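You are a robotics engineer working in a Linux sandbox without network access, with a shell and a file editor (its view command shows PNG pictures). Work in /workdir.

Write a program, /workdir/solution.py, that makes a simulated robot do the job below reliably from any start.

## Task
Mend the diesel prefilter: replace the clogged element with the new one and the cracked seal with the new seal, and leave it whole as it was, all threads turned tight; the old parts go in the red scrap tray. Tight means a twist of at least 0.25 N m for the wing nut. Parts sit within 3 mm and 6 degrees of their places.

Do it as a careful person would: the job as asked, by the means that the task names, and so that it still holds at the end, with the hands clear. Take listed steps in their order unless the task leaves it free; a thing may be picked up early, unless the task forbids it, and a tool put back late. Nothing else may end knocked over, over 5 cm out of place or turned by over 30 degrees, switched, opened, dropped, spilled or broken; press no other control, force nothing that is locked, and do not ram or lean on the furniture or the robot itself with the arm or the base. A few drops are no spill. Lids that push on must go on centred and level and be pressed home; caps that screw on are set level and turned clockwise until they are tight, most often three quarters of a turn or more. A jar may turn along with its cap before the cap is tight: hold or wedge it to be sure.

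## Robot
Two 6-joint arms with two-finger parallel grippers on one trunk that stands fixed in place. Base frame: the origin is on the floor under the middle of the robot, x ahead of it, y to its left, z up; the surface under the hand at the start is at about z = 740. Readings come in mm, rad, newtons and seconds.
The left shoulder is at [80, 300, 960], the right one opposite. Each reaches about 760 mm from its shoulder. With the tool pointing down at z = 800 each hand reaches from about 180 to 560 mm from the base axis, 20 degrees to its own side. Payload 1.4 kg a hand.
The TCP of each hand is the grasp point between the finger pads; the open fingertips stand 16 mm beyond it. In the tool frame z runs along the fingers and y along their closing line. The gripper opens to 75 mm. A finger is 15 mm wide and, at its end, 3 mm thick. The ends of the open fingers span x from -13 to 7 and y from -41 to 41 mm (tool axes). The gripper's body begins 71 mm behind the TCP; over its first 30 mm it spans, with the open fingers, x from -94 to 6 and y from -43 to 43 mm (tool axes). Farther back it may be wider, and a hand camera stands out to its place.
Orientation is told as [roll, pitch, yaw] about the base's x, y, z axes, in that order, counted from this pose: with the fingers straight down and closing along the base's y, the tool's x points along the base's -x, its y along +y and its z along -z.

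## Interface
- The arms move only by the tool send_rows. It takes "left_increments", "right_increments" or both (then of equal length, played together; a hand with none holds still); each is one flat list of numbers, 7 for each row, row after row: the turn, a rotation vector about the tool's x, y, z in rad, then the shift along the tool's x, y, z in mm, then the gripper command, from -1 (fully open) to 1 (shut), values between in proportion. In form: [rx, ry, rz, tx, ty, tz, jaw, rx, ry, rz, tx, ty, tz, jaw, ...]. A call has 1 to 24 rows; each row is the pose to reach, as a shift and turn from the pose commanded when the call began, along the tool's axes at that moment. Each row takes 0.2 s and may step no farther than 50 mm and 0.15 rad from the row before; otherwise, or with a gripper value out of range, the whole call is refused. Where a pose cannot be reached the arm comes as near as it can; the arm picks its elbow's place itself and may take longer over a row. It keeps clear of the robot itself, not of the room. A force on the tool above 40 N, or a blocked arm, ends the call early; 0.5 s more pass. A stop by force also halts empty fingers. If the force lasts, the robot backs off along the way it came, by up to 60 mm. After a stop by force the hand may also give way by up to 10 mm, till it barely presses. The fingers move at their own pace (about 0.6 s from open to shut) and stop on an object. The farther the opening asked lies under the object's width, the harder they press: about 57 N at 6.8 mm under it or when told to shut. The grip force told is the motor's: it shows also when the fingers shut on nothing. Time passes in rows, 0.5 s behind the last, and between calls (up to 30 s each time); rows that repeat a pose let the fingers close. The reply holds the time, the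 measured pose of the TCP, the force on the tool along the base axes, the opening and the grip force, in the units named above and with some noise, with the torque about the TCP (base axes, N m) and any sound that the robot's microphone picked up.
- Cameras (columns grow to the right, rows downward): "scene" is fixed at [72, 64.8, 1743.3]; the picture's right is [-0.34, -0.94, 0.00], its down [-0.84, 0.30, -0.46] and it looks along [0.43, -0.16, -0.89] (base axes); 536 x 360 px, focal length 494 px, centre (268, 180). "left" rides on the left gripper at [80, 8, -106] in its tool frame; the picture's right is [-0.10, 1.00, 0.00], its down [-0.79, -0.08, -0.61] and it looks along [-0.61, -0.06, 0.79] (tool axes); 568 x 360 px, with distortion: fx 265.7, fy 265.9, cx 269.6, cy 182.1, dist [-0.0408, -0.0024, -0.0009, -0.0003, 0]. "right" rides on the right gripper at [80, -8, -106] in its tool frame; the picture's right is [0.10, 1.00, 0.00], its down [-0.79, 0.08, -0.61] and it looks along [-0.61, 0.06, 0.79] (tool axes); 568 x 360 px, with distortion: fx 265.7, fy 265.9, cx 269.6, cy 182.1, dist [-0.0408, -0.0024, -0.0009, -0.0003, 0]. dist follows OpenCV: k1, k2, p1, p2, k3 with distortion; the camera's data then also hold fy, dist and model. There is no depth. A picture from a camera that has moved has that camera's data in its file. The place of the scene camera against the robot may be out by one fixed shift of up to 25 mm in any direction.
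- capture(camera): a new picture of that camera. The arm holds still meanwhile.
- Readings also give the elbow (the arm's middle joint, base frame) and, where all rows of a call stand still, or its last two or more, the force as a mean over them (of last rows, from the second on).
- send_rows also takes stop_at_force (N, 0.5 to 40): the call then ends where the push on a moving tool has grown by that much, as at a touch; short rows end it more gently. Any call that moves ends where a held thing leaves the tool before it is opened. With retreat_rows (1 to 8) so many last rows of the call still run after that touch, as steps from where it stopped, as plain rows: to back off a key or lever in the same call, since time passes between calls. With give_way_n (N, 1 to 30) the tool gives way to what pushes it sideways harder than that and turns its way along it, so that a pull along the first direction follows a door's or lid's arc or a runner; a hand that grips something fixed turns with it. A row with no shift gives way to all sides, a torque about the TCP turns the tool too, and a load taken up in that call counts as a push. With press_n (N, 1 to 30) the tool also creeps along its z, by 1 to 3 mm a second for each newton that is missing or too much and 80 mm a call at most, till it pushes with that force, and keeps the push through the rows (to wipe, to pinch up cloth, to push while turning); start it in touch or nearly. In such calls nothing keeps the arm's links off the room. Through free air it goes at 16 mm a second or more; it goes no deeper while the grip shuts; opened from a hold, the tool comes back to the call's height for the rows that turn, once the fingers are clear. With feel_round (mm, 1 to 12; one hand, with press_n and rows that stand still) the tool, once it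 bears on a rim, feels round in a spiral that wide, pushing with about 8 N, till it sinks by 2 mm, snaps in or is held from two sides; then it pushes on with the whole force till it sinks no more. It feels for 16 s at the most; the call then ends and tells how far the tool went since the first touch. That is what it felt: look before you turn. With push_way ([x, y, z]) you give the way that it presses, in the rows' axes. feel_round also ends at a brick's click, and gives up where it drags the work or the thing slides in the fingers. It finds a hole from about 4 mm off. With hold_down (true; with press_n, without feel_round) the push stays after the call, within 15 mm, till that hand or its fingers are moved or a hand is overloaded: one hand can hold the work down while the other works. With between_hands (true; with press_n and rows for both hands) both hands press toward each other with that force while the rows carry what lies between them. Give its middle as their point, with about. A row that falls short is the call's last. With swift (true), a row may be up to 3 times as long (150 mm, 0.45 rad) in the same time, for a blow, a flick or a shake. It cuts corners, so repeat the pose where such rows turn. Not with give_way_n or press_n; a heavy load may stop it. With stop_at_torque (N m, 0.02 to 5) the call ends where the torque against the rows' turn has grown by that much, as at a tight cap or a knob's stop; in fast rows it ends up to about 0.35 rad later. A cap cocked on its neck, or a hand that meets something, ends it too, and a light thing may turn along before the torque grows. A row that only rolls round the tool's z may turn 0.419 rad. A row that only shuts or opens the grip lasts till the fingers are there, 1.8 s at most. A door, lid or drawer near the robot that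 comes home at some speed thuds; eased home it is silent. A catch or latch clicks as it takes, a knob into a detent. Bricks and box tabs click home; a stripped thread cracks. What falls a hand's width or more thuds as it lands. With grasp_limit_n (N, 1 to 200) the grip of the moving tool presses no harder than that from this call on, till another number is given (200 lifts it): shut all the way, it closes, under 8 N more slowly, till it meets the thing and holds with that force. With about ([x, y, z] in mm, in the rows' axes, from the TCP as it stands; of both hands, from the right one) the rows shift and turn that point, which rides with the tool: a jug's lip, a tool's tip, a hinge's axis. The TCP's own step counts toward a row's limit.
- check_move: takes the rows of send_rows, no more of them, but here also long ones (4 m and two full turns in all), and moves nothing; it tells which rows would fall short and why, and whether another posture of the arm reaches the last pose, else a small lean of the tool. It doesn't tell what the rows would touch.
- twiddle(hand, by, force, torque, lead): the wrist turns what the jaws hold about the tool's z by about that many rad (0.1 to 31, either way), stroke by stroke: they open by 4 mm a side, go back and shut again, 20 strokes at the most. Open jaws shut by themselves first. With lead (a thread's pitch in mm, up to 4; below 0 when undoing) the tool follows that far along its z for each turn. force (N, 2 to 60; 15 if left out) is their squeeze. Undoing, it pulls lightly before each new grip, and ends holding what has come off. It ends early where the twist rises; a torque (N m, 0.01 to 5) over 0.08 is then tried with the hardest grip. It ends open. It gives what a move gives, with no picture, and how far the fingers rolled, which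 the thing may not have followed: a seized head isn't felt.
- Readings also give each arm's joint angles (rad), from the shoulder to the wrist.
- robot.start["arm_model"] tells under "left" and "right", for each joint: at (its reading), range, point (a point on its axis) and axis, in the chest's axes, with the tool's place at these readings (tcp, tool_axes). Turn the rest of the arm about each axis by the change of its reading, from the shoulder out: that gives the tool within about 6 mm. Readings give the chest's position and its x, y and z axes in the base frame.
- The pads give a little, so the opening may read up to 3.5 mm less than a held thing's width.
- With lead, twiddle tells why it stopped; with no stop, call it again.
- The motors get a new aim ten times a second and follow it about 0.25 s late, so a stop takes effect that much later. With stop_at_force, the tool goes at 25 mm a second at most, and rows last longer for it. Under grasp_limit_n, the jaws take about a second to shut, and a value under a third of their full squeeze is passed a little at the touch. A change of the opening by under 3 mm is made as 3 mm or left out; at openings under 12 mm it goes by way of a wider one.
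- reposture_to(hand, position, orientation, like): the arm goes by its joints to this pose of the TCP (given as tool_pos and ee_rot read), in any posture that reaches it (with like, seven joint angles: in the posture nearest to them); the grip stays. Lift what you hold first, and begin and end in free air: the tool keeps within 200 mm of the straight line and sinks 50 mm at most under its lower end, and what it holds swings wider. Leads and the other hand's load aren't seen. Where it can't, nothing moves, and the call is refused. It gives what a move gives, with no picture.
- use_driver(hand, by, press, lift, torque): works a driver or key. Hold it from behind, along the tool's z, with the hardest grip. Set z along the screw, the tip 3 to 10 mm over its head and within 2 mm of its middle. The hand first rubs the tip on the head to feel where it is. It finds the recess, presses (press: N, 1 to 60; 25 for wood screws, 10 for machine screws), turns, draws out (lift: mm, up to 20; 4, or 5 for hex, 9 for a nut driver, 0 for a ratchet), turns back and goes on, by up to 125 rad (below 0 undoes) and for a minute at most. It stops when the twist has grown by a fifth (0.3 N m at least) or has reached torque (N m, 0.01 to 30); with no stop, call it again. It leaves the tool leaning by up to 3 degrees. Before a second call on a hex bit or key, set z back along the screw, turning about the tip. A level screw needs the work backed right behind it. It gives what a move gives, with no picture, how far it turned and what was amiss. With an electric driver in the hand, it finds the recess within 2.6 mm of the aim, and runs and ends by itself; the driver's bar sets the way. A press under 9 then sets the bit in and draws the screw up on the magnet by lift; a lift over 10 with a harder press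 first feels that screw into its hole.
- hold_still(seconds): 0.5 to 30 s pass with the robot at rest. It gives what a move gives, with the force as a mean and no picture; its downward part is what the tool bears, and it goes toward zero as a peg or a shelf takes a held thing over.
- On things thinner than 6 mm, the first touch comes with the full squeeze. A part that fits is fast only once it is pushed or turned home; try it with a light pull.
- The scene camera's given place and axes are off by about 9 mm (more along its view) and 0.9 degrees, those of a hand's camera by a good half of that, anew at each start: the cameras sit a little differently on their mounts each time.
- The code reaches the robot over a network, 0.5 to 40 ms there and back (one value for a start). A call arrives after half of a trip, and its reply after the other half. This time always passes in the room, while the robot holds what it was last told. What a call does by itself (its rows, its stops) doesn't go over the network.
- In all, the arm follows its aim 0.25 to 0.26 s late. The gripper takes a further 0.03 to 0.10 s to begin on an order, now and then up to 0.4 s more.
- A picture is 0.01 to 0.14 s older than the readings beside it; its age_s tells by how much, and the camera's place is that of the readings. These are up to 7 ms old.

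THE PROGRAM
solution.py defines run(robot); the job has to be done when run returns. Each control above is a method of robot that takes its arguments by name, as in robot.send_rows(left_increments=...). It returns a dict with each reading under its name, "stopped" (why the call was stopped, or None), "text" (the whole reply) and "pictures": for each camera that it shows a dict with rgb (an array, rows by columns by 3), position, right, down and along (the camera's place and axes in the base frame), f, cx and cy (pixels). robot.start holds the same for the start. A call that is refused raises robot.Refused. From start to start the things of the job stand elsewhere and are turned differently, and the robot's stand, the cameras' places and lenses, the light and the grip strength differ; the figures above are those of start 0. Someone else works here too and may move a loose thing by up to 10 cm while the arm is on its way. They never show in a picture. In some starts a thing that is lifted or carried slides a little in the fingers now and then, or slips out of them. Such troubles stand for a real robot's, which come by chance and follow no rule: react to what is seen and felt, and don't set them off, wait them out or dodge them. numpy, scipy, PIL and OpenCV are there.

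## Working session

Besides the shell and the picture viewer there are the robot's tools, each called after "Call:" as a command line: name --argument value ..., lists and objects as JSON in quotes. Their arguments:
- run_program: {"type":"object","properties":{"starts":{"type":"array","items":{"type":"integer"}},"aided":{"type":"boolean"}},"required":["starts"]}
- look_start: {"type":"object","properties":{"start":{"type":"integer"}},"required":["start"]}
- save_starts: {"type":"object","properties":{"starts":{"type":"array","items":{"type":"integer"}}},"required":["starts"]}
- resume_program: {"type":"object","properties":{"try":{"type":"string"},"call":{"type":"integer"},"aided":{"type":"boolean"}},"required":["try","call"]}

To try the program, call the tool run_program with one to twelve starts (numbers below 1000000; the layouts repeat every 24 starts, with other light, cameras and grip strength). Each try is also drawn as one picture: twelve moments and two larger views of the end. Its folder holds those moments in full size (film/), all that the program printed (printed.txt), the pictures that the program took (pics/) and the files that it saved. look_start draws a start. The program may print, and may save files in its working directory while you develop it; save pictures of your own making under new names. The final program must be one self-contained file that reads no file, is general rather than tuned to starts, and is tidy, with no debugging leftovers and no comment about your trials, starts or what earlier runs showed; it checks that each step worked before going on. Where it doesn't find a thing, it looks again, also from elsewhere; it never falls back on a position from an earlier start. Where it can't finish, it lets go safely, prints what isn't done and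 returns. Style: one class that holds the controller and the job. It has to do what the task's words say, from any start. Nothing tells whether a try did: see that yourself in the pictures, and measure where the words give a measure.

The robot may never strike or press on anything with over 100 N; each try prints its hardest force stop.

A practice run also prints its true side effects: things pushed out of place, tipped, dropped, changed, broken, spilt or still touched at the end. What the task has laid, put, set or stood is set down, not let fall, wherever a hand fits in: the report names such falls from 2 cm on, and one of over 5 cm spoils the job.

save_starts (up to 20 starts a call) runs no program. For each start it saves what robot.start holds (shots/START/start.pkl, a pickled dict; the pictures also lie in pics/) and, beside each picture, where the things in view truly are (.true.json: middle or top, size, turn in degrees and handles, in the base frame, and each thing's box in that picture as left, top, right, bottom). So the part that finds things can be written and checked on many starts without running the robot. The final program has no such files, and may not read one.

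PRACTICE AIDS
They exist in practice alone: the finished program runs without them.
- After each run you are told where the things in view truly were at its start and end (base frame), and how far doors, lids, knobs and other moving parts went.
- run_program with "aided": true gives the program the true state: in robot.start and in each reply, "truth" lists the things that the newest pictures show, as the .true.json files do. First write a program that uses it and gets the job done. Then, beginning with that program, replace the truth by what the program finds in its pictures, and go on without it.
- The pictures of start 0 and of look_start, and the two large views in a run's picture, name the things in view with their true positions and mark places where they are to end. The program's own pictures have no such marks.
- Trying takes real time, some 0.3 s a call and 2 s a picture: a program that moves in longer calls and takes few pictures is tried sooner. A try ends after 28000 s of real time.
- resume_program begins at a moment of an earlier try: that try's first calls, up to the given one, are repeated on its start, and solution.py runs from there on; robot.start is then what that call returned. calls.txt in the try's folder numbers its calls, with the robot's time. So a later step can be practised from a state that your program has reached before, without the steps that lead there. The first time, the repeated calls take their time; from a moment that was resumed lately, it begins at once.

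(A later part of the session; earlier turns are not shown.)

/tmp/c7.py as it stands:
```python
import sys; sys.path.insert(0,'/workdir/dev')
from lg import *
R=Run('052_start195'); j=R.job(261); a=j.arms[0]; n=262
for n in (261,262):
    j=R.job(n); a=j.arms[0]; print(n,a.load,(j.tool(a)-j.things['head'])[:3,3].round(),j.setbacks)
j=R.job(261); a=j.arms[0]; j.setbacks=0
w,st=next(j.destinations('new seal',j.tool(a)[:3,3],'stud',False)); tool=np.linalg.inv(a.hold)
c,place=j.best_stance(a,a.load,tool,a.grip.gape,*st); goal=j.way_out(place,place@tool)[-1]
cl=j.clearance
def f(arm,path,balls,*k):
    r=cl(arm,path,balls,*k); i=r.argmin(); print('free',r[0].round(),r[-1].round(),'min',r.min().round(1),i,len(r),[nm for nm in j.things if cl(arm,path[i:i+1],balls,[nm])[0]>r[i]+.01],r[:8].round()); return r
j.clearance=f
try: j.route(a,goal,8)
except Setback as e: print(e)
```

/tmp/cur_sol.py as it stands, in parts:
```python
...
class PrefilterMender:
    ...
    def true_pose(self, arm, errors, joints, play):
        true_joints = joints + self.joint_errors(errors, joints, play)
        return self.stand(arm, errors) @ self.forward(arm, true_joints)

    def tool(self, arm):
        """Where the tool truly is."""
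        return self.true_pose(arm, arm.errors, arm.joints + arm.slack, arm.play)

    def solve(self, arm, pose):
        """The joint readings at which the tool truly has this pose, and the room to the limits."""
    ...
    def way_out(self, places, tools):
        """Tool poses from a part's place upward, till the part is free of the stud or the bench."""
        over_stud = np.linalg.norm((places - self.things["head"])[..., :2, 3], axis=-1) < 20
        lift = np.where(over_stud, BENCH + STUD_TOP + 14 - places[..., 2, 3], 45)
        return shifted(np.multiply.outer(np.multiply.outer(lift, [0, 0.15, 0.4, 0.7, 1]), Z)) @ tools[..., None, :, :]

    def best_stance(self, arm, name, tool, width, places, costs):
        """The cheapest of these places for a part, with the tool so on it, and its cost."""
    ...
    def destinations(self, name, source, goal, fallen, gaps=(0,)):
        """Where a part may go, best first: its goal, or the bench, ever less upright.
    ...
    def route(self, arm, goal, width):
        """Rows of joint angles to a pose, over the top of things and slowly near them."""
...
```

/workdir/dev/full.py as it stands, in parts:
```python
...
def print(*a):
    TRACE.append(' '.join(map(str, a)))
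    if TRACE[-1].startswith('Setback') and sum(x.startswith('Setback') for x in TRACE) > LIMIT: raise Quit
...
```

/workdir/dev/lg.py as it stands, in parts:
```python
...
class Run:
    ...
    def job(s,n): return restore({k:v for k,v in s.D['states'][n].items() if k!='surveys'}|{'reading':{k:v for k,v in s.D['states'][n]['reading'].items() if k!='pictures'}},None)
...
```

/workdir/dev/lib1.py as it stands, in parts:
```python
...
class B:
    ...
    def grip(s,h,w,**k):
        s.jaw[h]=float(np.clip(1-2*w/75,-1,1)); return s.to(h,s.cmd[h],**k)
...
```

```bash
cd /workdir && cat src/60_handle.py src/45_find.py
```

```text
    # ------------------------------------------------------------ picking and placing

    def lower(self, arm, goal, tolerance=1.0, point=(0, 0, 0), short=10):
        """Come down on a pose: settle just short of it, between the fingers' planes, then go on."""
        start = self.goal_tool(arm)
        stopped = self.glide(arm, self.backed_off(goal, short), 15)
        if stopped or np.linalg.norm(gap(self.tool(arm), self.goal_tool(arm))[:3]) > 15:
            self.glide(arm, start)
            raise Setback("something is in the hand's way")
        self.settle(arm, self.backed_off(goal, short), tolerance, point)

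    @staticmethod
    def backed_off(tool, by):
        return shifted(by * unit(Z - tool[2, 1] * tool[:3, 1])) @ tool

    def withdraw(self, arm, top):
        """Take the open fingers off a part, and rise to a pose above it."""
        self.glide(arm, self.backed_off(self.tool(arm), 16), 15)
        self.glide(arm, top, 25)

    def pick(self, name, plan):
        """Look closely at a part, grip it and lift it clear."""
        arm, grip, on_stud = plan.arm, plan.grip, self.on_stud(name)
        before = self.things[name]
        top = self.way_out(plan.start, plan.start @ grip.tool)[-1]
        self.travel(arm, top, grip.gape)
        view = self.look_round(arm)
        if not on_stud:
            there = self.measure(view, name) and np.linalg.norm(gap(before, self.things[name])[:3]) < 12
            if not (self.review(view, but=[name]) and there):
                raise Setback(f"the {name} or something near it has moved")
        spin = np.linalg.inv(before) @ plan.start
        tool = self.things[name] @ spin @ grip.tool
        try:
            self.lower(arm, tool, short=14)
            self.insist(self.glide(arm, shifted(-4 * grip.backed * Z) @ tool, 8))
            if not grip.backed:
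                within = 1.4 if name in RINGS else 2.5
                self.settle(arm, tool, within, 11 * Z, within, tries=3)
            opening = self.jaws(arm, 0, grasp_limit_n=grip.force)
            if abs(opening - grip.width) > 3:
                raise Setback(f"the fingers did not get hold of the {name}")
        except Setback:
            self.jaws(arm, grip.gape)
            self.withdraw(arm, top)
            raise
        hold, held = np.linalg.inv(grip.tool), self.tool(arm)
        off = (np.linalg.inv(held) @ self.things.pop(name) - hold)[:3, 3]
        arm.load, arm.grip, arm.hold = name, grip, shifted(off * (1, 0, 1)) @ hold
        self.insist(self.glide(arm, shifted((top[2, 3] - held[2, 3]) * Z) @ held, 14))
        self.trim(arm)

    def check_load(self, arm, view):
        """Measure how the part sits in the fingers: much as before, or slid and swung between them."""
        def slid(change):
            return shifted(10 * Z) @ change @ shifted(-10 * Z) @ arm.hold

        name, tool = arm.load, self.view_tool(view)
        sizes = (1.5, 0.4, 1.5, 0.05, 0.05, 0.03) if name in RINGS else (1.5, 0.4, 1.5, 0.01, 0.05, 0.01)
        root = 100 * gap(arm.hold, slid(step(np.diag(sizes) / 100)))
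        pose, doubt = tool @ arm.hold, root.T @ root
        near = self.recognise(view, name, pose, doubt, pose)
        starts = [None, near.pose]
        if near.share < 0.75:
            swings, drops = grid([-0.2, 0, 0.2], np.arange(0, SHAPES[name].bounds[1][2] / 3.5, 5)).T
            starts += list(tool @ slid(turned(Y, swings)) @ shifted(np.outer(drops, -Z)))
        far = self.best(self.recognise(view, name, pose, 16 * doubt, start) for start in starts)
        fit = far if far.merit > near.merit + 0.06 else near
        if fit.share > 0.5 and fit.count > 15:
            arm.hold = np.linalg.inv(tool) @ fit.pose

    def bring_over(self, arm, places, costs):
        """Carry the load over the best of these places. Returns that place, or None."""
        for _ in range(4):
            tool = np.linalg.inv(arm.hold)
            place = self.best_stance(arm, arm.load, tool, arm.grip.gape, places, costs)[1]
            if place is None:
                return None
            self.travel(arm, self.way_out(place, place @ tool)[-1])
            view = self.look_round(arm)
            self.check_load(arm, view)
            if not self.review(view):
                raise Setback("something has moved near the place")
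            if np.linalg.norm(gap(np.eye(4), arm.hold @ tool) / np.repeat([5, 0.1], 3)) < 1:
                return place
        raise Setback(f"the {arm.load} does not sit still in the fingers")

    def let_go(self, arm, place, top):
        """Release the load where it stands, and rise."""
        if np.linalg.norm(gap(self.tool(arm), self.goal_tool(arm))[:3]) > 2 or arm.load == "bowl":
            self.retrim(arm, np.zeros(6))
            self.glide(arm, shifted(-0.5 * Z) @ self.tool(arm))
        self.things[arm.load], arm.load = place, None
        self.jaws(arm, arm.grip.gape)
        self.withdraw(arm, top)

    def set_down(self, arm, place):
        """Stand the load on the bench or in the tray, from just above."""
        tool, top = place @ np.linalg.inv(arm.hold), self.goal_tool(arm)
        self.lower(arm, tool, 2.5)
        self.insist(self.glide(arm, shifted((-1 if arm.load in RINGS else -4) * Z) @ tool, 6))
        self.let_go(arm, place, top)

    def thread_on(self, arm, place):
        """Lower the load over the stud, centring it before each narrow spot."""
        name, top = arm.load, self.goal_tool(arm)
        gates, end = GATES[name]

        def tool_at(foot):
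            return shifted(aside + (foot - end) * Z) @ place @ np.linalg.inv(arm.hold)

        ahead, aside = unit(np.cross(top[:3, 1], Z)), 0
        self.settle(arm, tool_at(STUD_TOP + 14), 4, arm.hold[:3, 3], 8)
        for foot, mouth in gates:
            for attempt, aside in enumerate(np.outer((0, 0, 2, -2, 4, -4), ahead)):
                self.insist(self.glide(arm, tool_at(foot + 7), 14))
                if attempt or foot < STUD_TOP - 20:
                    self.check_load(arm, self.look_round(arm))
                self.settle(arm, tool_at(foot + 5), 0.6, carry(arm.hold, mouth * Z)[0], tries=4)
                deepest = foot - 12 if foot > end + 20 else end
                self.glide(arm, tool_at(deepest - 4 * (deepest == end and name not in RINGS)), 6)
                if name == "nut":
                    self.check_load(arm, self.look_round(arm))
                off = (self.tool(arm) @ arm.hold - place)[:3, 3] - (deepest - end) * Z
                if off[2] < np.clip((foot - deepest) / 2, 3.5, 6) and (name != "nut" or np.hypot(*off[:2]) < 2.2):
                    break
            else:
                self.glide(arm, top, 14)
                raise Setback(f"the {name} does not go over the stud")
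        if name in RINGS:
            self.settle(arm, tool_at(end), 0.7, arm.hold[:3, 3], 2, tries=4)
        elif deepest > end:
            self.insist(self.glide(arm, tool_at(end - 4), 8))
        self.let_go(arm, place, top)

    def arrived(self, name, goal):
        """Whether a part, as last seen, lies where it should."""
        pose = self.things[name]
        if goal == "tray":
            x, y, z = carry(np.linalg.inv(self.things["tray"]), self.middle(name))[0]
            return abs(x) < 50 and abs(y) < 80 and z < (20 if name in RINGS else 42)
        if goal == "bench":
            return distance(SHAPES["head"], carry(np.linalg.inv(self.things["head"]), self.middle(name)))[0] > 55
        off = gap(self.things["head"], pose)
        if name in RINGS:
            return np.hypot(*off[:2]) < 7 and lean(pose) < 0.4 and self.clasping(name, 1) is not None
        highest = GATES[name][1] + (3 if name == "nut" else 6.5)
        return np.hypot(*off[:2]) < 4 and off[2] < highest and lean(pose) < 0.2

    def holder(self, name):
        return next((arm for arm in self.arms if arm.load == name), None)

    def transfer(self, name, goal):
        """Bring a part to the bench, the tray or the stud, by way of the bench if need be."""
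        for _ in range(6):
            arm = self.holder(name)
            if goal == "tray" and (not arm or goal not in self.things):
                self.locate("tray")
            if not arm:
                self.locate(name)
                if self.arrived(name, goal):
                    return
                choices = self.destinations(name, self.middle(name), goal, self.fallen(name))
                plan = next(filter(None, (self.plan(name, where, *stances) for where, stances in choices)), None)
                if not plan:
                    raise Setback(f"no hand can get at the {name}")
                self.pick(name, plan)
                arm = plan.arm
            here = (self.tool(arm) @ arm.hold)[:3, 3]
            for where, stances in self.destinations(name, here, goal, arm.grip.makeshift, (0, 4, 10)):
                place = self.bring_over(arm, *stances)
                if place is not None:
                    (self.thread_on if where == "stud" else self.set_down)(arm, place)
                    break
            else:
                raise Setback(f"the {name} cannot be put down as it is held")
        raise Setback(f"the {name} does not stay where it is put")

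    # ------------------------------------------------------------ finding

    def recognise(self, view, name, pose, doubt, start=None):
        """Fit a thing that is expected near a pose, first by its colours and then by its edges.

        Its apparent size gives its distance only to a percent or two, so that counts less.
        """
        patches = SHAPES[name].looks(pose)
        if start is None:
            start = self.home_in(view, patches, pose, doubt)
        ray = np.r_[0.015 * (np.linalg.inv(pose) @ self.camera(view))[:3, 3], 0, 0, 0]
        apparent = doubt + np.outer(ray, ray)
        fit = self.align(view, lambda pose: self.visible_edges(view, name, pose), pose, apparent, start)
        fit.likeness = self.likeness(view, patches, fit.pose[None])[0]
        change = gap(pose, fit.pose)
        pull = np.linalg.solve(apparent, change)
        fit.pose = pose @ step(doubt @ pull)
        fit.merit = fit.likeness / 2 + fit.share * fit.count / (fit.count + 8) - 0.004 * change @ pull
        fit.sure = fit.likeness > 0.25 and fit.share > 0.6 and fit.count > 30
        fit.likely = fit.sure or (fit.likeness > 0.5 and fit.merit > 0.66)
        return fit

    @staticmethod
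    def best(fits):
        return max(fits, key=lambda fit: fit.merit, default=None)

    def unexplained(self, view, name):
        """The view without the colours of those known things that look like this one."""
        free = np.ones(view.clear.shape, np.uint8)
        for other, pose in self.things.items():
            if other != name and SHAPES[name].colour in SHAPES[other].patches[:, 6]:
                for hull in SHAPES[other].hulls:
                    pixels = self.project(view, carry(np.linalg.inv(self.camera(view)) @ pose, hull))
                    cv2.fillConvexPoly(free, cv2.convexHull(np.round(pixels).astype(np.int32)), 0)
        return SimpleNamespace(**{**vars(view), "colours": self.colours(view) * np.pad(free, 1)})

    def ground(self, name):
        """The points on which a thing may lie: on the bench, the filter's plate or the tray."""
        stride = SHAPES[name].stride
        places = grid(np.arange(150, 800, stride), np.arange(-620, 620, stride), [BENCH])
        if "leaflet" in self.things and name != "leaflet":
            x, y, _ = carry(np.linalg.inv(self.things["leaflet"] @ LEAFLET_FACE), places).T
            places = places[(x < -10) | (np.abs(y) > 220 + x)]
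        for base in {"head", "tray"} & set(self.things) if name in GRIPS else ():
            middle, half = SHAPES[base].boxes[0]
            local = carry(np.linalg.inv(self.things[base] @ middle), places)
            places[(np.abs(local) < half)[:, :2].all(1), 2] += middle[2, 3] + half[2]
        return places

    def search(self, view, name):
        """Fits of a thing at the places on the bench where the view has its colours."""
        view = view if name == "head" else self.unexplained(view, name)
        shape, to_camera = SHAPES[name], np.linalg.inv(self.camera(view))
        unlike = np.uint8(self.colours(view)[shape.colour] < 0.2)
        away = cv2.distanceTransform(unlike, cv2.DIST_L2, 3) / view.lens["f"]
        places, fits = self.ground(name), []
        for rest in shape.rests:
            middle = carry(rest, shape.middle)[0]
            points = carry(to_camera, places + middle * Z)
            pixels = (self.project(view, points) + 1.5).astype(int)
            inside = ((pixels > 0) & (pixels < np.array(away.shape[::-1]) - 1)).all(1)
            near = away[tuple(pixels[inside].T[::-1])] * points[inside, 2] < shape.hollow
            period = shape.symmetry if abs(rest[2, 2]) > 0.99 else 2 * np.pi
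            yaws = np.arange(0, period + 1e-9, shape.yaw_stride)
            poses = (shifted(places[inside][near])[:, None] @ turned(Z, yaws)
                     @ shifted(middle * (-1, -1, 0)) @ rest).reshape(-1, 4, 4)
            merit = self.likeness(view, shape.looks(rest), poses)
            for _ in range(5):
                if not len(merit) or merit.max() < 0.15:
                    break
                pose = poses[merit.argmax()]
                merit[np.linalg.norm(poses[:, :3, 3] - pose[:3, 3], axis=1) < 5 * shape.stride] = -1
                doubt = spread((8, 8, 3 if lean(rest) < 1 else 1),
                               (0.015, 0.015, 0.2 if period else 0.001), pose)
                if not view.arm.sightings:
                    doubt = spread(8, (0.05, 0.05, 0.1))
                fits.append(self.recognise(view, name, pose, doubt))
        return [fit for fit in fits if fit.likely]

    def spot(self, views, name):
        """Search whole views for a thing, and note its place. Returns whether it was found."""
        fit = self.best([fit for view in views for fit in self.search(view, name)])
        if fit:
            self.things[name] = fit.pose
        return fit is not None

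    def measure(self, view, name):
        """Measure a thing afresh, close to where it was last seen. Returns whether it is there."""
        pose, shape = self.things[name], SHAPES[name]
        yaw = 0.1 if shape.symmetry or abs(pose[2, 2]) < 0.9 else 0.001
        height = 6 if name in RINGS else 0.5 if self.fallen(name) else 2
        fit = self.recognise(view, name, pose, spread((6, 6, height), (0.01, 0.01, yaw), pose))
        if name in GRIPS and fit.share < 0.85 and not (self.fallen(name) and fit.sure):
            askew = self.recognise(view, name, pose, spread(8, (0.25, 0.25, yaw), pose))
            fit = askew if askew.sure and askew.merit > fit.merit + 0.12 else fit
        there = fit.likely if self.fallen(name) or name in ("tray", "old seal") else fit.sure
        if there:
            self.things[name] = fit.pose
        return there

    def ring_on_spigot(self, view, name, way, tilt, rise):
        """Fit a ring that leans this way on the spigot: the more it leans, the farther aside it lies."""
        pose = shifted(self.seat(name)[:3, 3]) @ turned(Z, way) @ frame(tilt * Y, (30 * tilt ** 2 - 3 * tilt, 0, rise))
        fit = self.recognise(view, name, pose, spread((0.7 + 3 * tilt, 0.7 + 3 * tilt, 2.5),
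                                                      (0.06 + tilt / 8, 0.06 + tilt / 8, 0.001)))
        core = carry(np.linalg.inv(self.things["head"]) @ fit.pose, circle(SEAL_RADIUS, 3, 24))
        fit.merit -= 0.2 * lean(fit.pose) + 0.08 * max(0, -distance(SHAPES["head"], core).min())
        return fit

    def measure_on_stud(self, view, name):
        """Measure a part that has the stud through it. Returns whether it is there."""
        seat = self.seat(name)
        if name in RINGS:
            fit = self.best(self.ring_on_spigot(view, name, *trial) for trial in [
                *product([0], [0], [0, 5, 10]), *product(SPINS[::3], [0.25, 0.5], [8])])
            fit = self.ring_on_spigot(view, name, bearing(fit.pose[:3, 2]), lean(fit.pose),
                                      np.clip((fit.pose - seat)[2, 3], 0, 11))
        else:
            doubt = spread((0.8, 0.8, 2), (0.01, 0.01, 0.001))
            if name == "nut":
                doubt = spread((0.8, 0.8, 4), (0.015, 0.015, 0.25))
                fit = self.best(self.recognise(view, name, seat @ frame(yaw * Z, 4 * Z), doubt)
                                for yaw in SPINS[:12:2])
                seat = frame(bearing(fit.pose[:3, 0]) * Z, seat[:3, 3])
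            fit = self.best(self.recognise(view, name, pose, doubt, pose)
                            for pose in seat @ shifted(np.outer(range(0, 21, 4), Z)))
        there = fit.share > 0.55 and fit.count > 12 and fit.likeness > 0.05
        if not there and name not in RINGS:
            doubt = spread((4, 4, 5), (0.15, 0.15, 0.25))
            fit = self.best(self.recognise(view, name, seat @ frame(yaw * Z, 12 * Z), doubt)
                            for yaw in SPINS[:12:2])
            there = fit.sure
        if there:
            self.things[name] = fit.pose
        return there

    def measure_rest(self, view):
        """Find the wooden rest by its edges, and so tell whether the new seal lies on it."""
        def at_height(height):
            ray = (seal - self.camera(view))[:3, 3]
            return shifted(ray * (BENCH + height - seal[2, 3]) / ray[2]) @ seal

        seal = self.things["new seal"]
        poses = shifted(at_height(12)[:3, 3] - 12 * Z) @ turned(Z, np.arange(0, np.pi, 0.15))
        if "rest" in self.things:
            poses = np.r_[poses, shifted(grid(*[range(-18, 19, 6)] * 2, [0])) @ self.things["rest"]]
        doubt = spread((3, 3, 0.5), (0.005, 0.005, 0.08))
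        fit = max((self.recognise(view, "rest", pose, doubt, pose) for pose in poses),
                  key=lambda fit: fit.count)
        if fit.share > 0.6 and fit.count > 25:
            self.things["rest"] = fit.pose
        on_rest = "rest" in self.things and np.linalg.norm(self.middle("rest") - seal[:3, 3]) < 35
        if lean(seal) < 0.1 and abs(seal[2, 3] - BENCH - 12 * on_rest) < 7:
            self.things["new seal"] = at_height(12 * on_rest)

    def middle(self, name):
        return carry(self.things[name], SHAPES[name].middle)[0]

    def fallen(self, name):
        return bool(lean(self.things[name]) > 0.4) and name not in RINGS

    def on_stud(self, name):
        return np.hypot(*(self.middle(name) - self.things["head"][:3, 3])[:2]) < 20

    def review(self, view, but=()):
        """Check that the loose things in view still lie where they did. Returns whether all do."""
        unmoved = True
        for name in list(self.things):
            if name in ("head", "rest", *but) or self.on_stud(name):
                continue
            pose = self.things[name]
            patches = SHAPES[name].looks(pose)
            if self.in_sight(view, carry(pose, patches[:, :3]), but=[name]).mean() < 0.85:
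                continue
            near = self.home_in(view, patches, pose, spread(5, 0.02))
            if self.likeness(view, patches, near[None])[0] < 0.2 and self.spot([view], name):
                unmoved &= np.linalg.norm(gap(pose, self.things[name])[:3]) < 12
        return unmoved

    def look_at(self, point, name=None, distance=140, side=0.0):
        """A picture of a point from a free place, by the arm that has the better one."""
        turns, tilts = grid(np.arange(-4, 5) * 0.4, [-0.3, -0.05, 0.2, 0.45, 0.7]).T
        choices = []
        for arm, farther in product(self.fit_arms(), (0, 60)):
            poses = (tool_pose(point, bearing(point - arm.shoulder) + turns, tilts)
                     @ shifted(-(distance + farther) * Z))
            cost = self.strain(arm, poses[:, None], OPEN, margin=20)
            cost += (turns - side) ** 2 + 4 * (tilts - 0.2) ** 2 + farther / 60 + 1.5 * arm.at_home
            around_it = point + circle(25, 0, 8)
            for index in np.flatnonzero(np.isfinite(cost)):
                eye = (poses[index] @ arm.mount)[:3, 3]
                cost[index] += 8 * self.hidden(eye, around_it, but=[name]).mean()
            choices.append((cost.min(), arm, poses[cost.argmin()]))
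        cost, arm, pose = min(choices, key=lambda choice: choice[0])
        if not np.isfinite(cost):
            raise Setback("no camera can be brought over the place")
        self.travel(arm, pose, OPEN)
        return self.look_round(arm)

    def look_round(self, arm):
        """A picture with the hand at rest, tied to the filter's head if that is near."""
        self.jaws(arm, arm.width, 1)
        view = self.look(arm)
        if np.hypot(*(self.tool(arm) - self.things["head"])[:2, 3]) < 120:
            self.sight_head(view)
        return view

    def confirm(self, name):
        """Take a close look at a thing, from one side after another. Returns whether it is there."""
        for side in (0, 1.2, -1.2):
            view = self.look_at(self.middle(name), name, side=side)
            if self.fallen(name):
                self.spot([view], name)
            if self.on_stud(name):
                if self.measure_on_stud(view, name):
                    return True
            elif self.measure(view, name):
                if name == "new seal":
                    self.measure_rest(view)
                self.review(view, but=[name])
                return True
            else:
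                self.spot([view], name)
        self.last_seen = self.middle(name)
        del self.things[name]
        return False

    def locate(self, name):
        """Find a thing: where it was last seen, else on the stud, else anywhere on the bench."""
        if name in self.things and self.confirm(name):
            return
        if name in SEATS and np.hypot(*(self.last_seen - self.things["head"][:3, 3])[:2]) < 40:
            view = self.look_at(carry(self.seat(name), SHAPES[name].middle)[0], name)
            if self.measure_on_stud(view, name) or self.spot([view], name) and self.confirm(name):
                return
        places = grid([270, 480], [-400, -140, 140, 400], [BENCH])
        places = places[np.argsort(np.linalg.norm(places - self.last_seen, axis=1))]
        for side, place in [*product([0], places), *product([1.2, -1.2], places[:3])]:
            with suppress(Setback):
                if self.spot([self.look_at(place, None, 230, side)], name) and self.confirm(name):
                    return
        raise Setback(f"the {name} is nowhere to be seen")
```

```bash
cd /workdir && cat src/70_job.py src/90_run.py; cd dev; python3 /tmp/c7.py
```

```text
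    # ------------------------------------------------------------ the job

    def fit_arms(self):
        """The arms that are calibrated well enough to work with."""
        return [arm for arm in self.arms if len(arm.sightings) >= 5]

    def find_filter(self, arm):
        """Look over the bench from high up until the filter's head is in view."""
        for x, y, heading, tilt in ((280, 180, -0.6, 0.2), (300, 250, 0.1, 0.2), (280, 100, -0.9, 0.35)):
            place = [x, arm.side * y, BENCH + 320] - 10 * self.whim(3)
            self.travel(arm, tool_pose(place, arm.side * heading, tilt), OPEN)
            self.jaws(arm, OPEN, 1)
            view = self.look(arm)
            self.sight_fingers(view)
            fit = self.best(self.search(view, "head"))
            if fit and fit.count > 80:
                if "head" not in self.things:
                    self.things["head"] = frame(bearing(fit.pose[:3, 0]) * Z, [*fit.pose[:2, 3], BENCH])
                    self.things.update({name: self.seat(name) for name in SEATS if "new" not in name})
                if self.sight_head(view, ("head", "bowl"), fit.pose):
                    return view
        return None

    def calibrate_on_filter(self, arm):
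        """Look at the filter from several sides, to learn this arm's errors."""
        head, views = self.things["head"][:3, 3], []
        leans, nearer = np.r_[np.arange(0, 0.6, 0.1), [0.6] * 6], np.r_[[0] * 6, range(0, 150, 25)]
        drawn_in = frame(np.outer(leans, -Y), np.outer(nearer, -X)) @ shifted(np.outer(60 * leans, Z))
        for heading, tilt, back, up in ((0, 0.4, 50, 180), (0, 0.75, 100, 130), (1, 0.35, 30, 150),
                                        (1.6, 0, -10, 130), (0, 0.15, 0, 130), (-1, 0.35, 30, 150),
                                        (-1.6, 0, -10, 130)):
            poses = (frame(bearing(head - arm.shoulder) * Z, head + 80 * Z) @ drawn_in
                     @ turned(Z, heading) @ tool_pose([-back, 0, up], 0, tilt))
            usable = np.isfinite(self.strain(arm, poses[:, None], OPEN, margin=15))
            if usable.any():
                self.travel(arm, poses[usable.argmax()])
                self.jaws(arm, OPEN, 1)
                views.append(self.look(arm))
                self.sight_fingers(views[-1])
                self.sight_head(views[-1], ("head", "bowl"))
        return views

    def survey(self):
        """Find the filter, calibrate both arms on it, and find the other things."""
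        for arm in self.arms[::-1]:
            view = arm not in self.fit_arms() and self.find_filter(arm)
            if view:
                views = [view] + self.calibrate_on_filter(arm)
                if arm in self.fit_arms():
                    self.surveys += views[:2]
        if len(self.fit_arms()) < (2 if self.setbacks < 4 else 1):
            raise Setback("a hand's camera does not find the filter")
        self.last_seen = self.middle("head")
        self.spot(self.surveys, "leaflet")
        for name in ("tray", "new element", "new seal"):
            if not self.spot(self.surveys, name):
                self.locate(name)

    def sight_nut(self, arm):
        """Look down on the nut on the stud. Returns the heading across its wings, and its height."""
        head = self.things["head"][:3, 3]
        for side in (0, 0.9, -0.9):
            above = tool_pose(head + 208 * Z, self.outward(arm) + side, 0.3)
            self.travel(arm, self.within_reach(arm, above), OPEN)
            if self.measure_on_stud(self.look_round(arm), "nut") and self.arrived("nut", "stud"):
                nut = self.things["nut"]
                return bearing(nut[:3, 0]), np.clip(nut[2, 3] - BENCH, SEATS["nut"], NUT_FREE)
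        raise Setback("the nut is not on the stud")

    def outward(self, arm):
        return bearing(self.middle("head") - arm.shoulder)

    def on_nut(self, arm, heading, foot):
        """The tool's pose with the tips of the nut's wings between the pads."""
        tool = tool_pose(self.things["head"][:3, 3] + (foot + 20.5) * Z, heading, 0.2)
        return self.within_reach(arm, tool) @ shifted(3 * X)

    def straddle_nut(self, arm, heading, foot):
        self.travel(arm, self.on_nut(arm, heading, foot + 32), NUT_GAPE)
        self.insist(self.glide(arm, self.on_nut(arm, heading, foot), 10))
        self.settle(arm, self.on_nut(arm, heading, foot), 0.7)

    def swing(self, arm, start, end, foot, rows, **options):
        """Turn the tool about the stud. Returns why it was stopped, or None."""
        headings = np.linspace(start, end, rows + 1)[1:]
        return self.send(arm, self.solve(arm, self.on_nut(arm, headings, foot))[0], **options)

    def regrip_nut(self, arm, start, end, foot, width):
        """Let go of the nut, swing back and take its tips again. Returns whether they are held."""
        headings = np.r_[start, np.linspace(start, end, 10), end, end, end]
        stopped = self.send(arm, self.solve(arm, self.on_nut(arm, headings, foot))[0],
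                            [NUT_GAPE] * 12 + [width] * 2, swift=True)
        return not stopped and self.holds_nut(arm)

    def holds_nut(self, arm):
        return abs(self.opening(arm) - NUT_SPAN) < 1.8

    def leave_nut(self, arm):
        self.jaws(arm, NUT_GAPE)
        self.glide(arm, self.within_reach(arm, shifted(34 * Z) @ self.tool(arm)))

    def take_off_nut(self):
        """Undo the nut, looking at it afresh every few strokes, and put it aside."""
        arm = self.nearest_arm(self.middle("head"))
        if self.setbacks and not self.holder("nut"):
            self.locate("nut")
        for _ in range(8):
            if self.holder("nut") or not self.arrived("nut", "stud"):
                return self.transfer("nut", "bench")
            self.unscrew(arm, *self.sight_nut(arm))
        raise Setback("the nut does not come off")

    def unscrew(self, arm, heading, foot):
        """Give the nut a few half turns, and keep hold of it if it lifts off the stud."""
        end = self.outward(arm) + np.pi / 2
        turn = (end - heading - 0.25) % np.pi + 0.25
        self.straddle_nut(arm, end - turn, foot)
        self.jaws(arm, NUT_SQUEEZE, grasp_limit_n=200)
        for stroke, turn in enumerate([turn] + 4 * [STROKE]):
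            if stroke and not self.regrip_nut(arm, end, end - turn, foot, NUT_SQUEEZE):
                break
            if self.swing(arm, end - turn, end, foot, 12 if stroke else 20, swift=True):
                break
            foot = min(foot + PITCH * turn / (2 * np.pi), NUT_FREE)
            hold = np.linalg.inv(self.tool(arm)) @ frame(end * Z, self.things["head"][:3, 3] + foot * Z)
            if foot > NUT_FREE - 0.8 and self.lifts_off(arm):
                del self.things["nut"]
                arm.load, arm.grip, arm.hold = "nut", GRIPS["nut"][0], hold
                return
        self.leave_nut(arm)

    def lifts_off(self, arm):
        """Pull lightly at the nut, and farther if it follows. Returns whether it has come off."""
        held, goal = self.tool(arm), self.goal_tool(arm)
        for pull, rise in ((12, 2.5), (26, 7)):
            self.glide(arm, self.within_reach(arm, shifted(pull * Z) @ goal), 6)
            if (self.tool(arm) - held)[2, 3] < rise:
                self.glide(arm, goal)
                return False
        return self.holds_nut(arm)

    def screw_on(self):
        """Put the nut on the stud, run it down in half turns and tighten it."""
        self.transfer("nut", "stud")
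        arm, snug = self.nearest_arm(self.middle("head")), False
        end = self.outward(arm) - np.pi / 2
        for _ in range(9):
            heading, foot = self.sight_nut(arm)
            turn = (heading - end - 0.25) % np.pi + 0.25
            self.straddle_nut(arm, end + turn, foot)
            if snug and self.tighten(arm, end + turn, foot):
                return
            snug = not snug and self.run_down(arm, end + turn, end, foot)
        raise Setback("the nut does not get tight")

    def run_down(self, arm, start, end, foot):
        """Give the nut a few half turns, pressing at first. Returns whether it has met the bowl."""
        self.jaws(arm, NUT_PINCH, grasp_limit_n=200)
        stopped = self.swing(arm, start, end, foot - 6 * (foot > NUT_FREE - 2), 24, stop_at_torque=0.15)
        for _ in range(4):
            foot = max(foot - PITCH / 2, SEATS["nut"])
            if stopped or not self.regrip_nut(arm, end, end + STROKE, foot, NUT_PINCH):
                break
            stopped = self.swing(arm, end + STROKE, end, foot, 23, stop_at_torque=0.15)
        self.leave_nut(arm)
        return bool(stopped)

    def tighten(self, arm, heading, foot):
        """Twist the nut home. Returns whether it took the torque and has stayed there."""
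        self.jaws(arm, NUT_SQUEEZE, grasp_limit_n=200)
        torque = float(np.clip(0.0095 * self.read(arm, "finger_force"), 0.38, 0.5))
        stopped = self.swing(arm, heading, heading - 0.55, foot, 22, stop_at_torque=torque) or ""
        reached = bearing(self.tool(arm)[:3, 1]) - np.pi / 2
        self.leave_nut(arm)
        heading, foot = self.sight_nut(arm)
        return "torque" in stopped and wrap(heading - reached, np.pi) < 0.15 and foot < SEATS["nut"] + 3

    def clasping(self, name, side):
        """Two ways up from a grip across a seal: as it lies, and level in its seat. None if no room."""
        arm, seat, ring = self.nearest_arm(self.middle("head")), self.seat(name), self.things[name]
        ring = frame(unit(np.cross(Z, ring[:3, 2])) * lean(ring), ring[:3, 3])
        places = np.array([ring, shifted(seat[:3, 3])]) @ turned(Z, SPINS)[:, None]
        ways = self.way_out(places, places @ CLASP)
        cost = self.strain(arm, ways.reshape(len(SPINS), -1, 4, 4), OPEN, [name])
        cost += 3 * wrap(SPINS - self.outward(arm) - 1.3 * side) ** 2
        return ways[cost.argmin()] if np.isfinite(cost.min()) else None

    def clasp_seal(self, name, side):
        """Come down round the stud and grip a seal across, where the stud keeps it round.

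        Returns the arm and its way up from the pose that holds the seal level in its seat.
        """
        arm, ways = self.nearest_arm(self.middle("head")), self.clasping(name, side)
        if ways is None:
            raise Setback(f"the hand has no room round the {name}")
        way, level = ways
        self.travel(arm, way[-1], OPEN)
        self.settle(arm, way[-1], 3, height=8)
        self.lower(arm, way[0], short=14)
        self.insist(self.glide(arm, way[0], 8))
        self.settle(arm, way[0], 1, height=2.5, tries=3)
        if abs(self.jaws(arm, 0, grasp_limit_n=200) - 56) > 3:
            self.unclasp(arm, way)
            raise Setback(f"the fingers did not get hold of the {name}")
        return arm, level

    def unclasp(self, arm, way):
        self.jaws(arm, OPEN)
        self.glide(arm, way[-1], 20)

    def seated(self, name, within):
        """Whether a seal, as last seen, lies in its seat all round."""
        off = carry(np.linalg.inv(self.seat(name)) @ self.things[name], circle(SEAL_RADIUS, 0, 8))
        return self.on_stud(name) and off[:, 2].max() < within

    def unseat_old_seal(self):
        """Pull the old seal out of its seat, and leave it lying loosely on the spigot."""
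        if self.setbacks:
            self.locate("old seal")
        for side in (1, -1, 1):
            if not self.seated("old seal", 8):
                return
            arm, way = self.clasp_seal("old seal", side)
            for pull in (28, 45, 62, 80):
                self.glide(arm, shifted(pull * Z) @ way[0], 12)
                if (self.tool(arm) - way[0])[2, 3] > max(pull / 2, 16):
                    break
            self.settle(arm, shifted(14.5 * Z) @ way[0], 0.8, 7 * Z, 1.5)
            self.unclasp(arm, way)
            self.locate("old seal")
        raise Setback("the old seal is still in its seat")

    def fit_new_seal(self):
        """Lay the new seal on the spigot, level it and push it home, from both sides."""
        self.transfer("new seal", "stud")
        for attempt, side in enumerate((1, -1, 1, -1)):
            arm, way = self.clasp_seal("new seal", side)
            rise = (self.things["new seal"] - self.seat("new seal"))[2, 3]
            self.glide(arm, shifted((rise + 3 * (rise > 7)) * Z) @ way[0], 8)
            self.send(arm, self.paced(arm, self.bearing_down(arm, way[0], 30 + 2 * attempt), 8))
            self.jaws(arm, 0, 3)
            self.send(arm, self.paced(arm, self.bearing_down(arm, way[0], 1), 20))
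            self.unclasp(arm, way)
            self.locate("new seal")
            if self.seated("new seal", 4) and attempt:
                return
        raise Setback("the new seal is not home in its seat")

    def check_scrap(self):
        for name in ("old element", "old seal"):
            self.transfer(name, "tray")

    def clear_away(self):
        """Put down whatever is still held, and take both hands away."""
        for arm in self.arms:
            if arm.load:
                self.transfer(arm.load, "bench")
        for arm in self.arms:
            self.go_home(arm)

    def bail_out(self):
        """Where no move can be planned: lower the load until it touches, let go of it and rise."""
        for arm in self.arms:
            tool = self.tool(arm)
            if arm.load:
                lowest = carry(tool @ arm.hold, SHAPES[arm.load].shell)[:, 2].min()
                self.glide(arm, shifted((BENCH - lowest) * Z) @ tool, 5, stop_at_force=12)
                arm.load = None
            self.jaws(arm, OPEN)
            rise = max(BENCH + STUD_TOP + 50 - tool[2, 3], 0)
            self.glide(arm, self.within_reach(arm, shifted(rise * Z) @ tool), 12)

    def persist(self, action, *arguments):
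        """Do a step, anew after each setback. Returns whether it got done."""
        for self.setbacks in range(8):
            try:
                action(*arguments)
                return True
            except (Setback, self.robot.Refused, np.linalg.LinAlgError) as trouble:
                print(f"Setback: {trouble}")
        return False

    def mend(self):
        steps = [
            ("find the filter and the new parts", self.survey),
            ("take off the wing nut", self.take_off_nut),
            ("take off the bowl", self.transfer, "bowl", "bench"),
            ("take off the collar", self.transfer, "collar", "bench"),
            ("put the clogged element in the tray", self.transfer, "old element", "tray"),
            ("pull off the cracked seal", self.unseat_old_seal),
            ("put the cracked seal in the tray", self.transfer, "old seal", "tray"),
            ("fit the new seal", self.fit_new_seal),
            ("fit the new element", self.transfer, "new element", "stud"),
            ("put the collar back", self.transfer, "collar", "stud"),
            ("put the bowl back", self.transfer, "bowl", "stud"),
            ("screw the wing nut tight", self.screw_on),
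            ("make sure that the old parts are still in the tray", self.check_scrap)]
        while steps and self.persist(*steps[0][1:]):
            del steps[0]
        if not self.persist(self.clear_away):
            self.persist(self.bail_out)
        print("Not done: " + "; ".join(what for what, *_ in steps) if steps else "The filter is mended.")


def run(robot):
    PrefilterMender(robot).mend()
261 new seal [-109. -150.   69.] 2
262 new seal [ -3. -32. 183.] 2
free 36.0 23.0 min -2.9 51 58 ['head'] [36. 34. 32. 30. 27. 25. 23. 20.]
free 36.0 23.0 min -2.5 58 66 ['head'] [36. 37. 38. 41. 45. 50. 54. 56.]
free 36.0 23.0 min -81.4 30 93 [] [36. 37. 38. 41. 44. 49. 54. 56.]
free 36.0 23.0 min 2.0 57 69 ['head'] [36. 37. 38. 41. 45. 50. 54. 56.]
free 36.0 23.0 min -78.9 29 95 [] [36. 37. 38. 41. 45. 49. 54. 56.]
free 36.0 23.0 min 1.5 25 105 [] [36. 37. 38. 41. 45. 49. 54. 56.]
there is no free way for the hand
```

```bash
cd /workdir/dev && cat > /tmp/c8.py <<'E'
import sys; sys.path.insert(0,'/workdir/dev')
from lg import *
np.set_printoptions(linewidth=200,suppress=True,precision=2)
R=Run('052_start195')
j=R.job(261); a=j.arms[0]; j.setbacks=0
w,st=next(j.destinations('new seal',j.tool(a)[:3,3],'stud',False)); tool=np.linalg.inv(a.hold)
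c,place=j.best_stance(a,a.load,tool,a.grip.gape,*st); goal=j.way_out(place,place@tool)[-1]
print(j.things['head'][:3,3]); print(goal); print(a.goal, j.solve(a,goal)); print(a.limits)
cl=j.clearance
k=[0]
def f(arm,path,balls,*kk):
    r=cl(arm,path,balls,*kk); k[0]+=1
    if k[0] in (4,6):
        P=j.true_pose(arm,arm.errors,path,arm.play)
        for i in range(0,len(r),3): print(i,path[i],(P[i]-j.things['head'])[:3,3].round(),r[i].round(1))
    return r
j.clearance=f
try: j.route(a,goal,8)
except Setback as e: print(e)
E
python3 /tmp/c8.py
```

```text
[ 403.58 -105.57  740.  ]
[[  -0.87    0.4     0.3   387.  ]
 [   0.5     0.69    0.52 -133.37]
 [  -0.      0.61   -0.8   926.37]
 [   0.      0.      0.      1.  ]]
[ 0.3   0.72  1.53  1.5  -0.1  -1.45] (array([ 0.21,  0.14,  1.82,  0.72, -0.48,  0.72]), np.float64(0.9963769977166086))
[[-2.58 -1.54 -0.21 -1.3  -1.54 -2.06]
 [ 3.02  2.06  2.81  1.78  1.54  2.06]]
0 [ 0.3   0.72  1.53  1.5  -0.1  -1.45] [-109. -150.   69.] 36.4
3 [ 0.3   0.67  1.52  1.57 -0.09 -1.45] [-109. -150.   90.] 40.9
6 [ 0.29  0.61  1.53  1.62 -0.09 -1.45] [-115. -151.  110.] 54.4
9 [ 0.29  0.54  1.56  1.65 -0.1  -1.45] [-124. -152.  127.] 59.3
12 [ 0.29  0.52  1.57  1.61 -0.12 -1.34] [-122. -149.  127.] 62.1
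15 [ 0.29  0.5   1.58  1.56 -0.13 -1.23] [-119. -144.  127.] 58.2
18 [ 0.28  0.48  1.59  1.52 -0.15 -1.12] [-117. -139.  127.] 52.2
21 [ 0.28  0.46  1.6   1.48 -0.17 -1.01] [-114. -134.  127.] 47.3
24 [ 0.27  0.44  1.61  1.44 -0.19 -0.9 ] [-110. -128.  128.] 43.8
27 [ 0.27  0.41  1.62  1.39 -0.21 -0.79] [-106. -122.  129.] 41.8
30 [ 0.26  0.39  1.63  1.35 -0.23 -0.68] [-102. -115.  130.] 41.6
33 [ 0.26  0.37  1.64  1.3  -0.25 -0.57] [ -97. -108.  132.] 42.7
36 [ 0.25  0.35  1.65  1.26 -0.27 -0.45] [ -92. -100.  135.] 44.8
39 [ 0.25  0.32  1.66  1.21 -0.3  -0.34] [-85. -93. 138.] 48.1
42 [ 0.25  0.3   1.67  1.17 -0.32 -0.22] [-79. -85. 142.] 53.9
45 [ 0.24  0.28  1.68  1.12 -0.34 -0.1 ] [-72. -77. 146.] 56.5
48 [ 0.24  0.25  1.69  1.07 -0.36  0.01] [-64. -69. 152.] 42.1
51 [ 0.23  0.23  1.71  1.03 -0.38  0.13] [-56. -61. 159.] 28.8
54 [ 0.23  0.21  1.72  0.98 -0.4   0.26] [-48. -53. 167.] 16.0
57 [ 0.22  0.18  1.73  0.93 -0.42  0.38] [-40. -46. 176.] 2.0
60 [ 0.22  0.16  1.74  0.88 -0.45  0.5 ] [-31. -39. 187.] 10.7
63 [ 0.21  0.13  1.75  0.83 -0.47  0.63] [-22. -32. 198.] 26.9
66 [ 0.21  0.12  1.78  0.77 -0.48  0.72] [-16. -28. 200.] 34.1
0 [ 0.3   0.72  1.53  1.5  -0.1  -1.45] [-109. -150.   69.] 36.4
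3 [ 0.3   0.67  1.52  1.57 -0.09 -1.45] [-109. -150.   90.] 40.9
6 [ 0.29  0.61  1.53  1.62 -0.09 -1.45] [-114. -151.  110.] 54.1
9 [ 0.29  0.54  1.58  1.64 -0.09 -1.45] [-128. -153.  125.] 61.4
12 [ 0.3   0.46  1.64  1.66 -0.09 -1.45] [-143. -156.  139.] 73.0
15 [ 0.3   0.38  1.71  1.66 -0.1  -1.45] [-162. -160.  149.] 66.8
18 [ 0.3   0.3   1.79  1.67 -0.1  -1.45] [-181. -163.  157.] 21.7
21 [ 0.3   0.22  1.86  1.67 -0.1  -1.45] [-200. -167.  164.] 3.3
24 [ 0.3   0.14  1.94  1.68 -0.1  -1.45] [-220. -171.  169.] 16.5
27 [ 0.3   0.04  1.95  1.71 -0.1  -1.45] [-225. -172.  183.] 12.4
30 [ 0.3   0.    1.89  1.73 -0.1  -1.45] [-212. -169.  194.] 56.5
33 [ 0.3   0.01  1.82  1.73 -0.09 -1.45] [-193. -166.  201.] 95.3
36 [ 0.29  0.03  1.76  1.72 -0.09 -1.42] [-175. -162.  208.] 131.6
39 [ 0.29  0.06  1.7   1.7  -0.08 -1.31] [-160. -160.  212.] 166.8
42 [ 0.29  0.08  1.65  1.67 -0.07 -1.2 ] [-144. -156.  215.] 176.2
45 [ 0.29  0.11  1.59  1.65 -0.07 -1.09] [-129. -152.  219.] 170.0
48 [ 0.29  0.14  1.54  1.63 -0.06 -0.98] [-114. -148.  222.] 160.9
51 [ 0.29  0.17  1.48  1.6  -0.05 -0.86] [ -98. -144.  225.] 150.5
54 [ 0.29  0.2   1.42  1.58 -0.04 -0.75] [ -83. -139.  229.] 134.3
57 [ 0.29  0.23  1.37  1.56 -0.03 -0.65] [ -67. -133.  232.] 118.7
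60 [ 0.29  0.25  1.31  1.54 -0.02 -0.54] [ -51. -127.  235.] 103.8
63 [ 0.29  0.28  1.26  1.51 -0.01 -0.43] [ -35. -121.  239.] 90.9
66 [ 0.29  0.31  1.2   1.49 -0.01 -0.32] [ -19. -115.  242.] 80.8
69 [ 0.29  0.34  1.15  1.47  0.   -0.21] [  -3. -109.  246.] 74.4
72 [ 0.29  0.37  1.09  1.45  0.01 -0.1 ] [  14. -102.  250.] 72.6
75 [ 0.28  0.34  1.15  1.39 -0.04 -0.01] [ 12. -93. 245.] 61.8
78 [ 0.27  0.3   1.22  1.33 -0.1   0.09] [  9. -83. 241.] 53.0
81 [ 0.26  0.27  1.29  1.26 -0.16  0.18] [  6. -73. 238.] 46.8
84 [ 0.25  0.24  1.36  1.2  -0.22  0.28] [  3. -64. 236.] 44.8
87 [ 0.24  0.2   1.43  1.14 -0.28  0.38] [ -1. -54. 235.] 47.2
90 [ 0.23  0.17  1.5   1.07 -0.34  0.48] [ -5. -45. 234.] 51.7
93 [ 0.22  0.13  1.58  1.   -0.4   0.58] [-10. -37. 235.] 58.2
96 [ 0.21  0.1   1.65  0.94 -0.47  0.69] [-15. -30. 236.] 65.6
99 [ 0.21  0.1   1.72  0.86 -0.48  0.71] [-16. -28. 221.] 51.6
102 [ 0.21  0.12  1.78  0.77 -0.48  0.72] [-16. -28. 200.] 34.0
there is no free way for the hand
```

```bash
cd /workdir/dev && cat calls.py | head -40; grep -n "Setback\|setback" ../runs/052_start195/trace.txt | head -20; grep -n "GATES" -A3 ../src/10_head.py ../src/27_grips.py | head -20
```

```text
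# calls.py RUN from to [thing]
from lg import *
R=Run(sys.argv[1]); fc=R.truth(R.n0).get('filter bowl',{}).get('centre')
for n in range(int(sys.argv[2]),int(sys.argv[3])+1):
    name,k,o=R.call(n); j=R.job(n)
    if name=='capture': print(n,'capture'); continue
    h='left' if 'left_increments' in k else 'right'; a=j.arms[HANDS.index(h)]; H=j.things['head'][:3,3]; T=j.tool(a)
    p=j.job if 0 else R.job(n-1).arms[HANDS.index(h)]; r=np.reshape(k[h+'_increments'],(-1,7)); A=p.aim@frame(r[-1,:3],r[-1,3:6])
    t=[x for x in o.get('truth') or [] if len(sys.argv)>4 and x['name']==TN[sys.argv[4]]]
    print(n,h[0],len(r),*[f'{x[:7]}={v}' for x,v in k.items() if 'incr' not in x and x!='push_way'],'tcp',(T[:3,3]-H).round(1),'aim-is',(A-j.read_pose(a))[:3,3].round(1),'F',o[h+'_force'],'op',o[h+'_opening'],(o['stopped'] or '')[:50],*[f"| {np.subtract(x['centre'],[*fc[:2],740])} t{x['tilt']}" for x in t])
60:Setback: there is no free way for the hand
61:Setback: there is no free way for the hand
101:Setback: the nut has slipped out of the fingers
136:Setback: the nut does not go over the stud
153:Setback: the nut does not go over the stud
170:Setback: the nut does not go over the stud
184:Setback: the nut does not go over the stud
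../src/27_grips.py:76:GATES = {
../src/27_grips.py-77-    "new seal": ([(66, 0)], 63.5),
../src/27_grips.py-78-    "new element": ([(STUD_TOP, 0)], SEATS["new element"]),
../src/27_grips.py-79-    "collar": ([(STUD_TOP, 0)], SEATS["collar"]),
```

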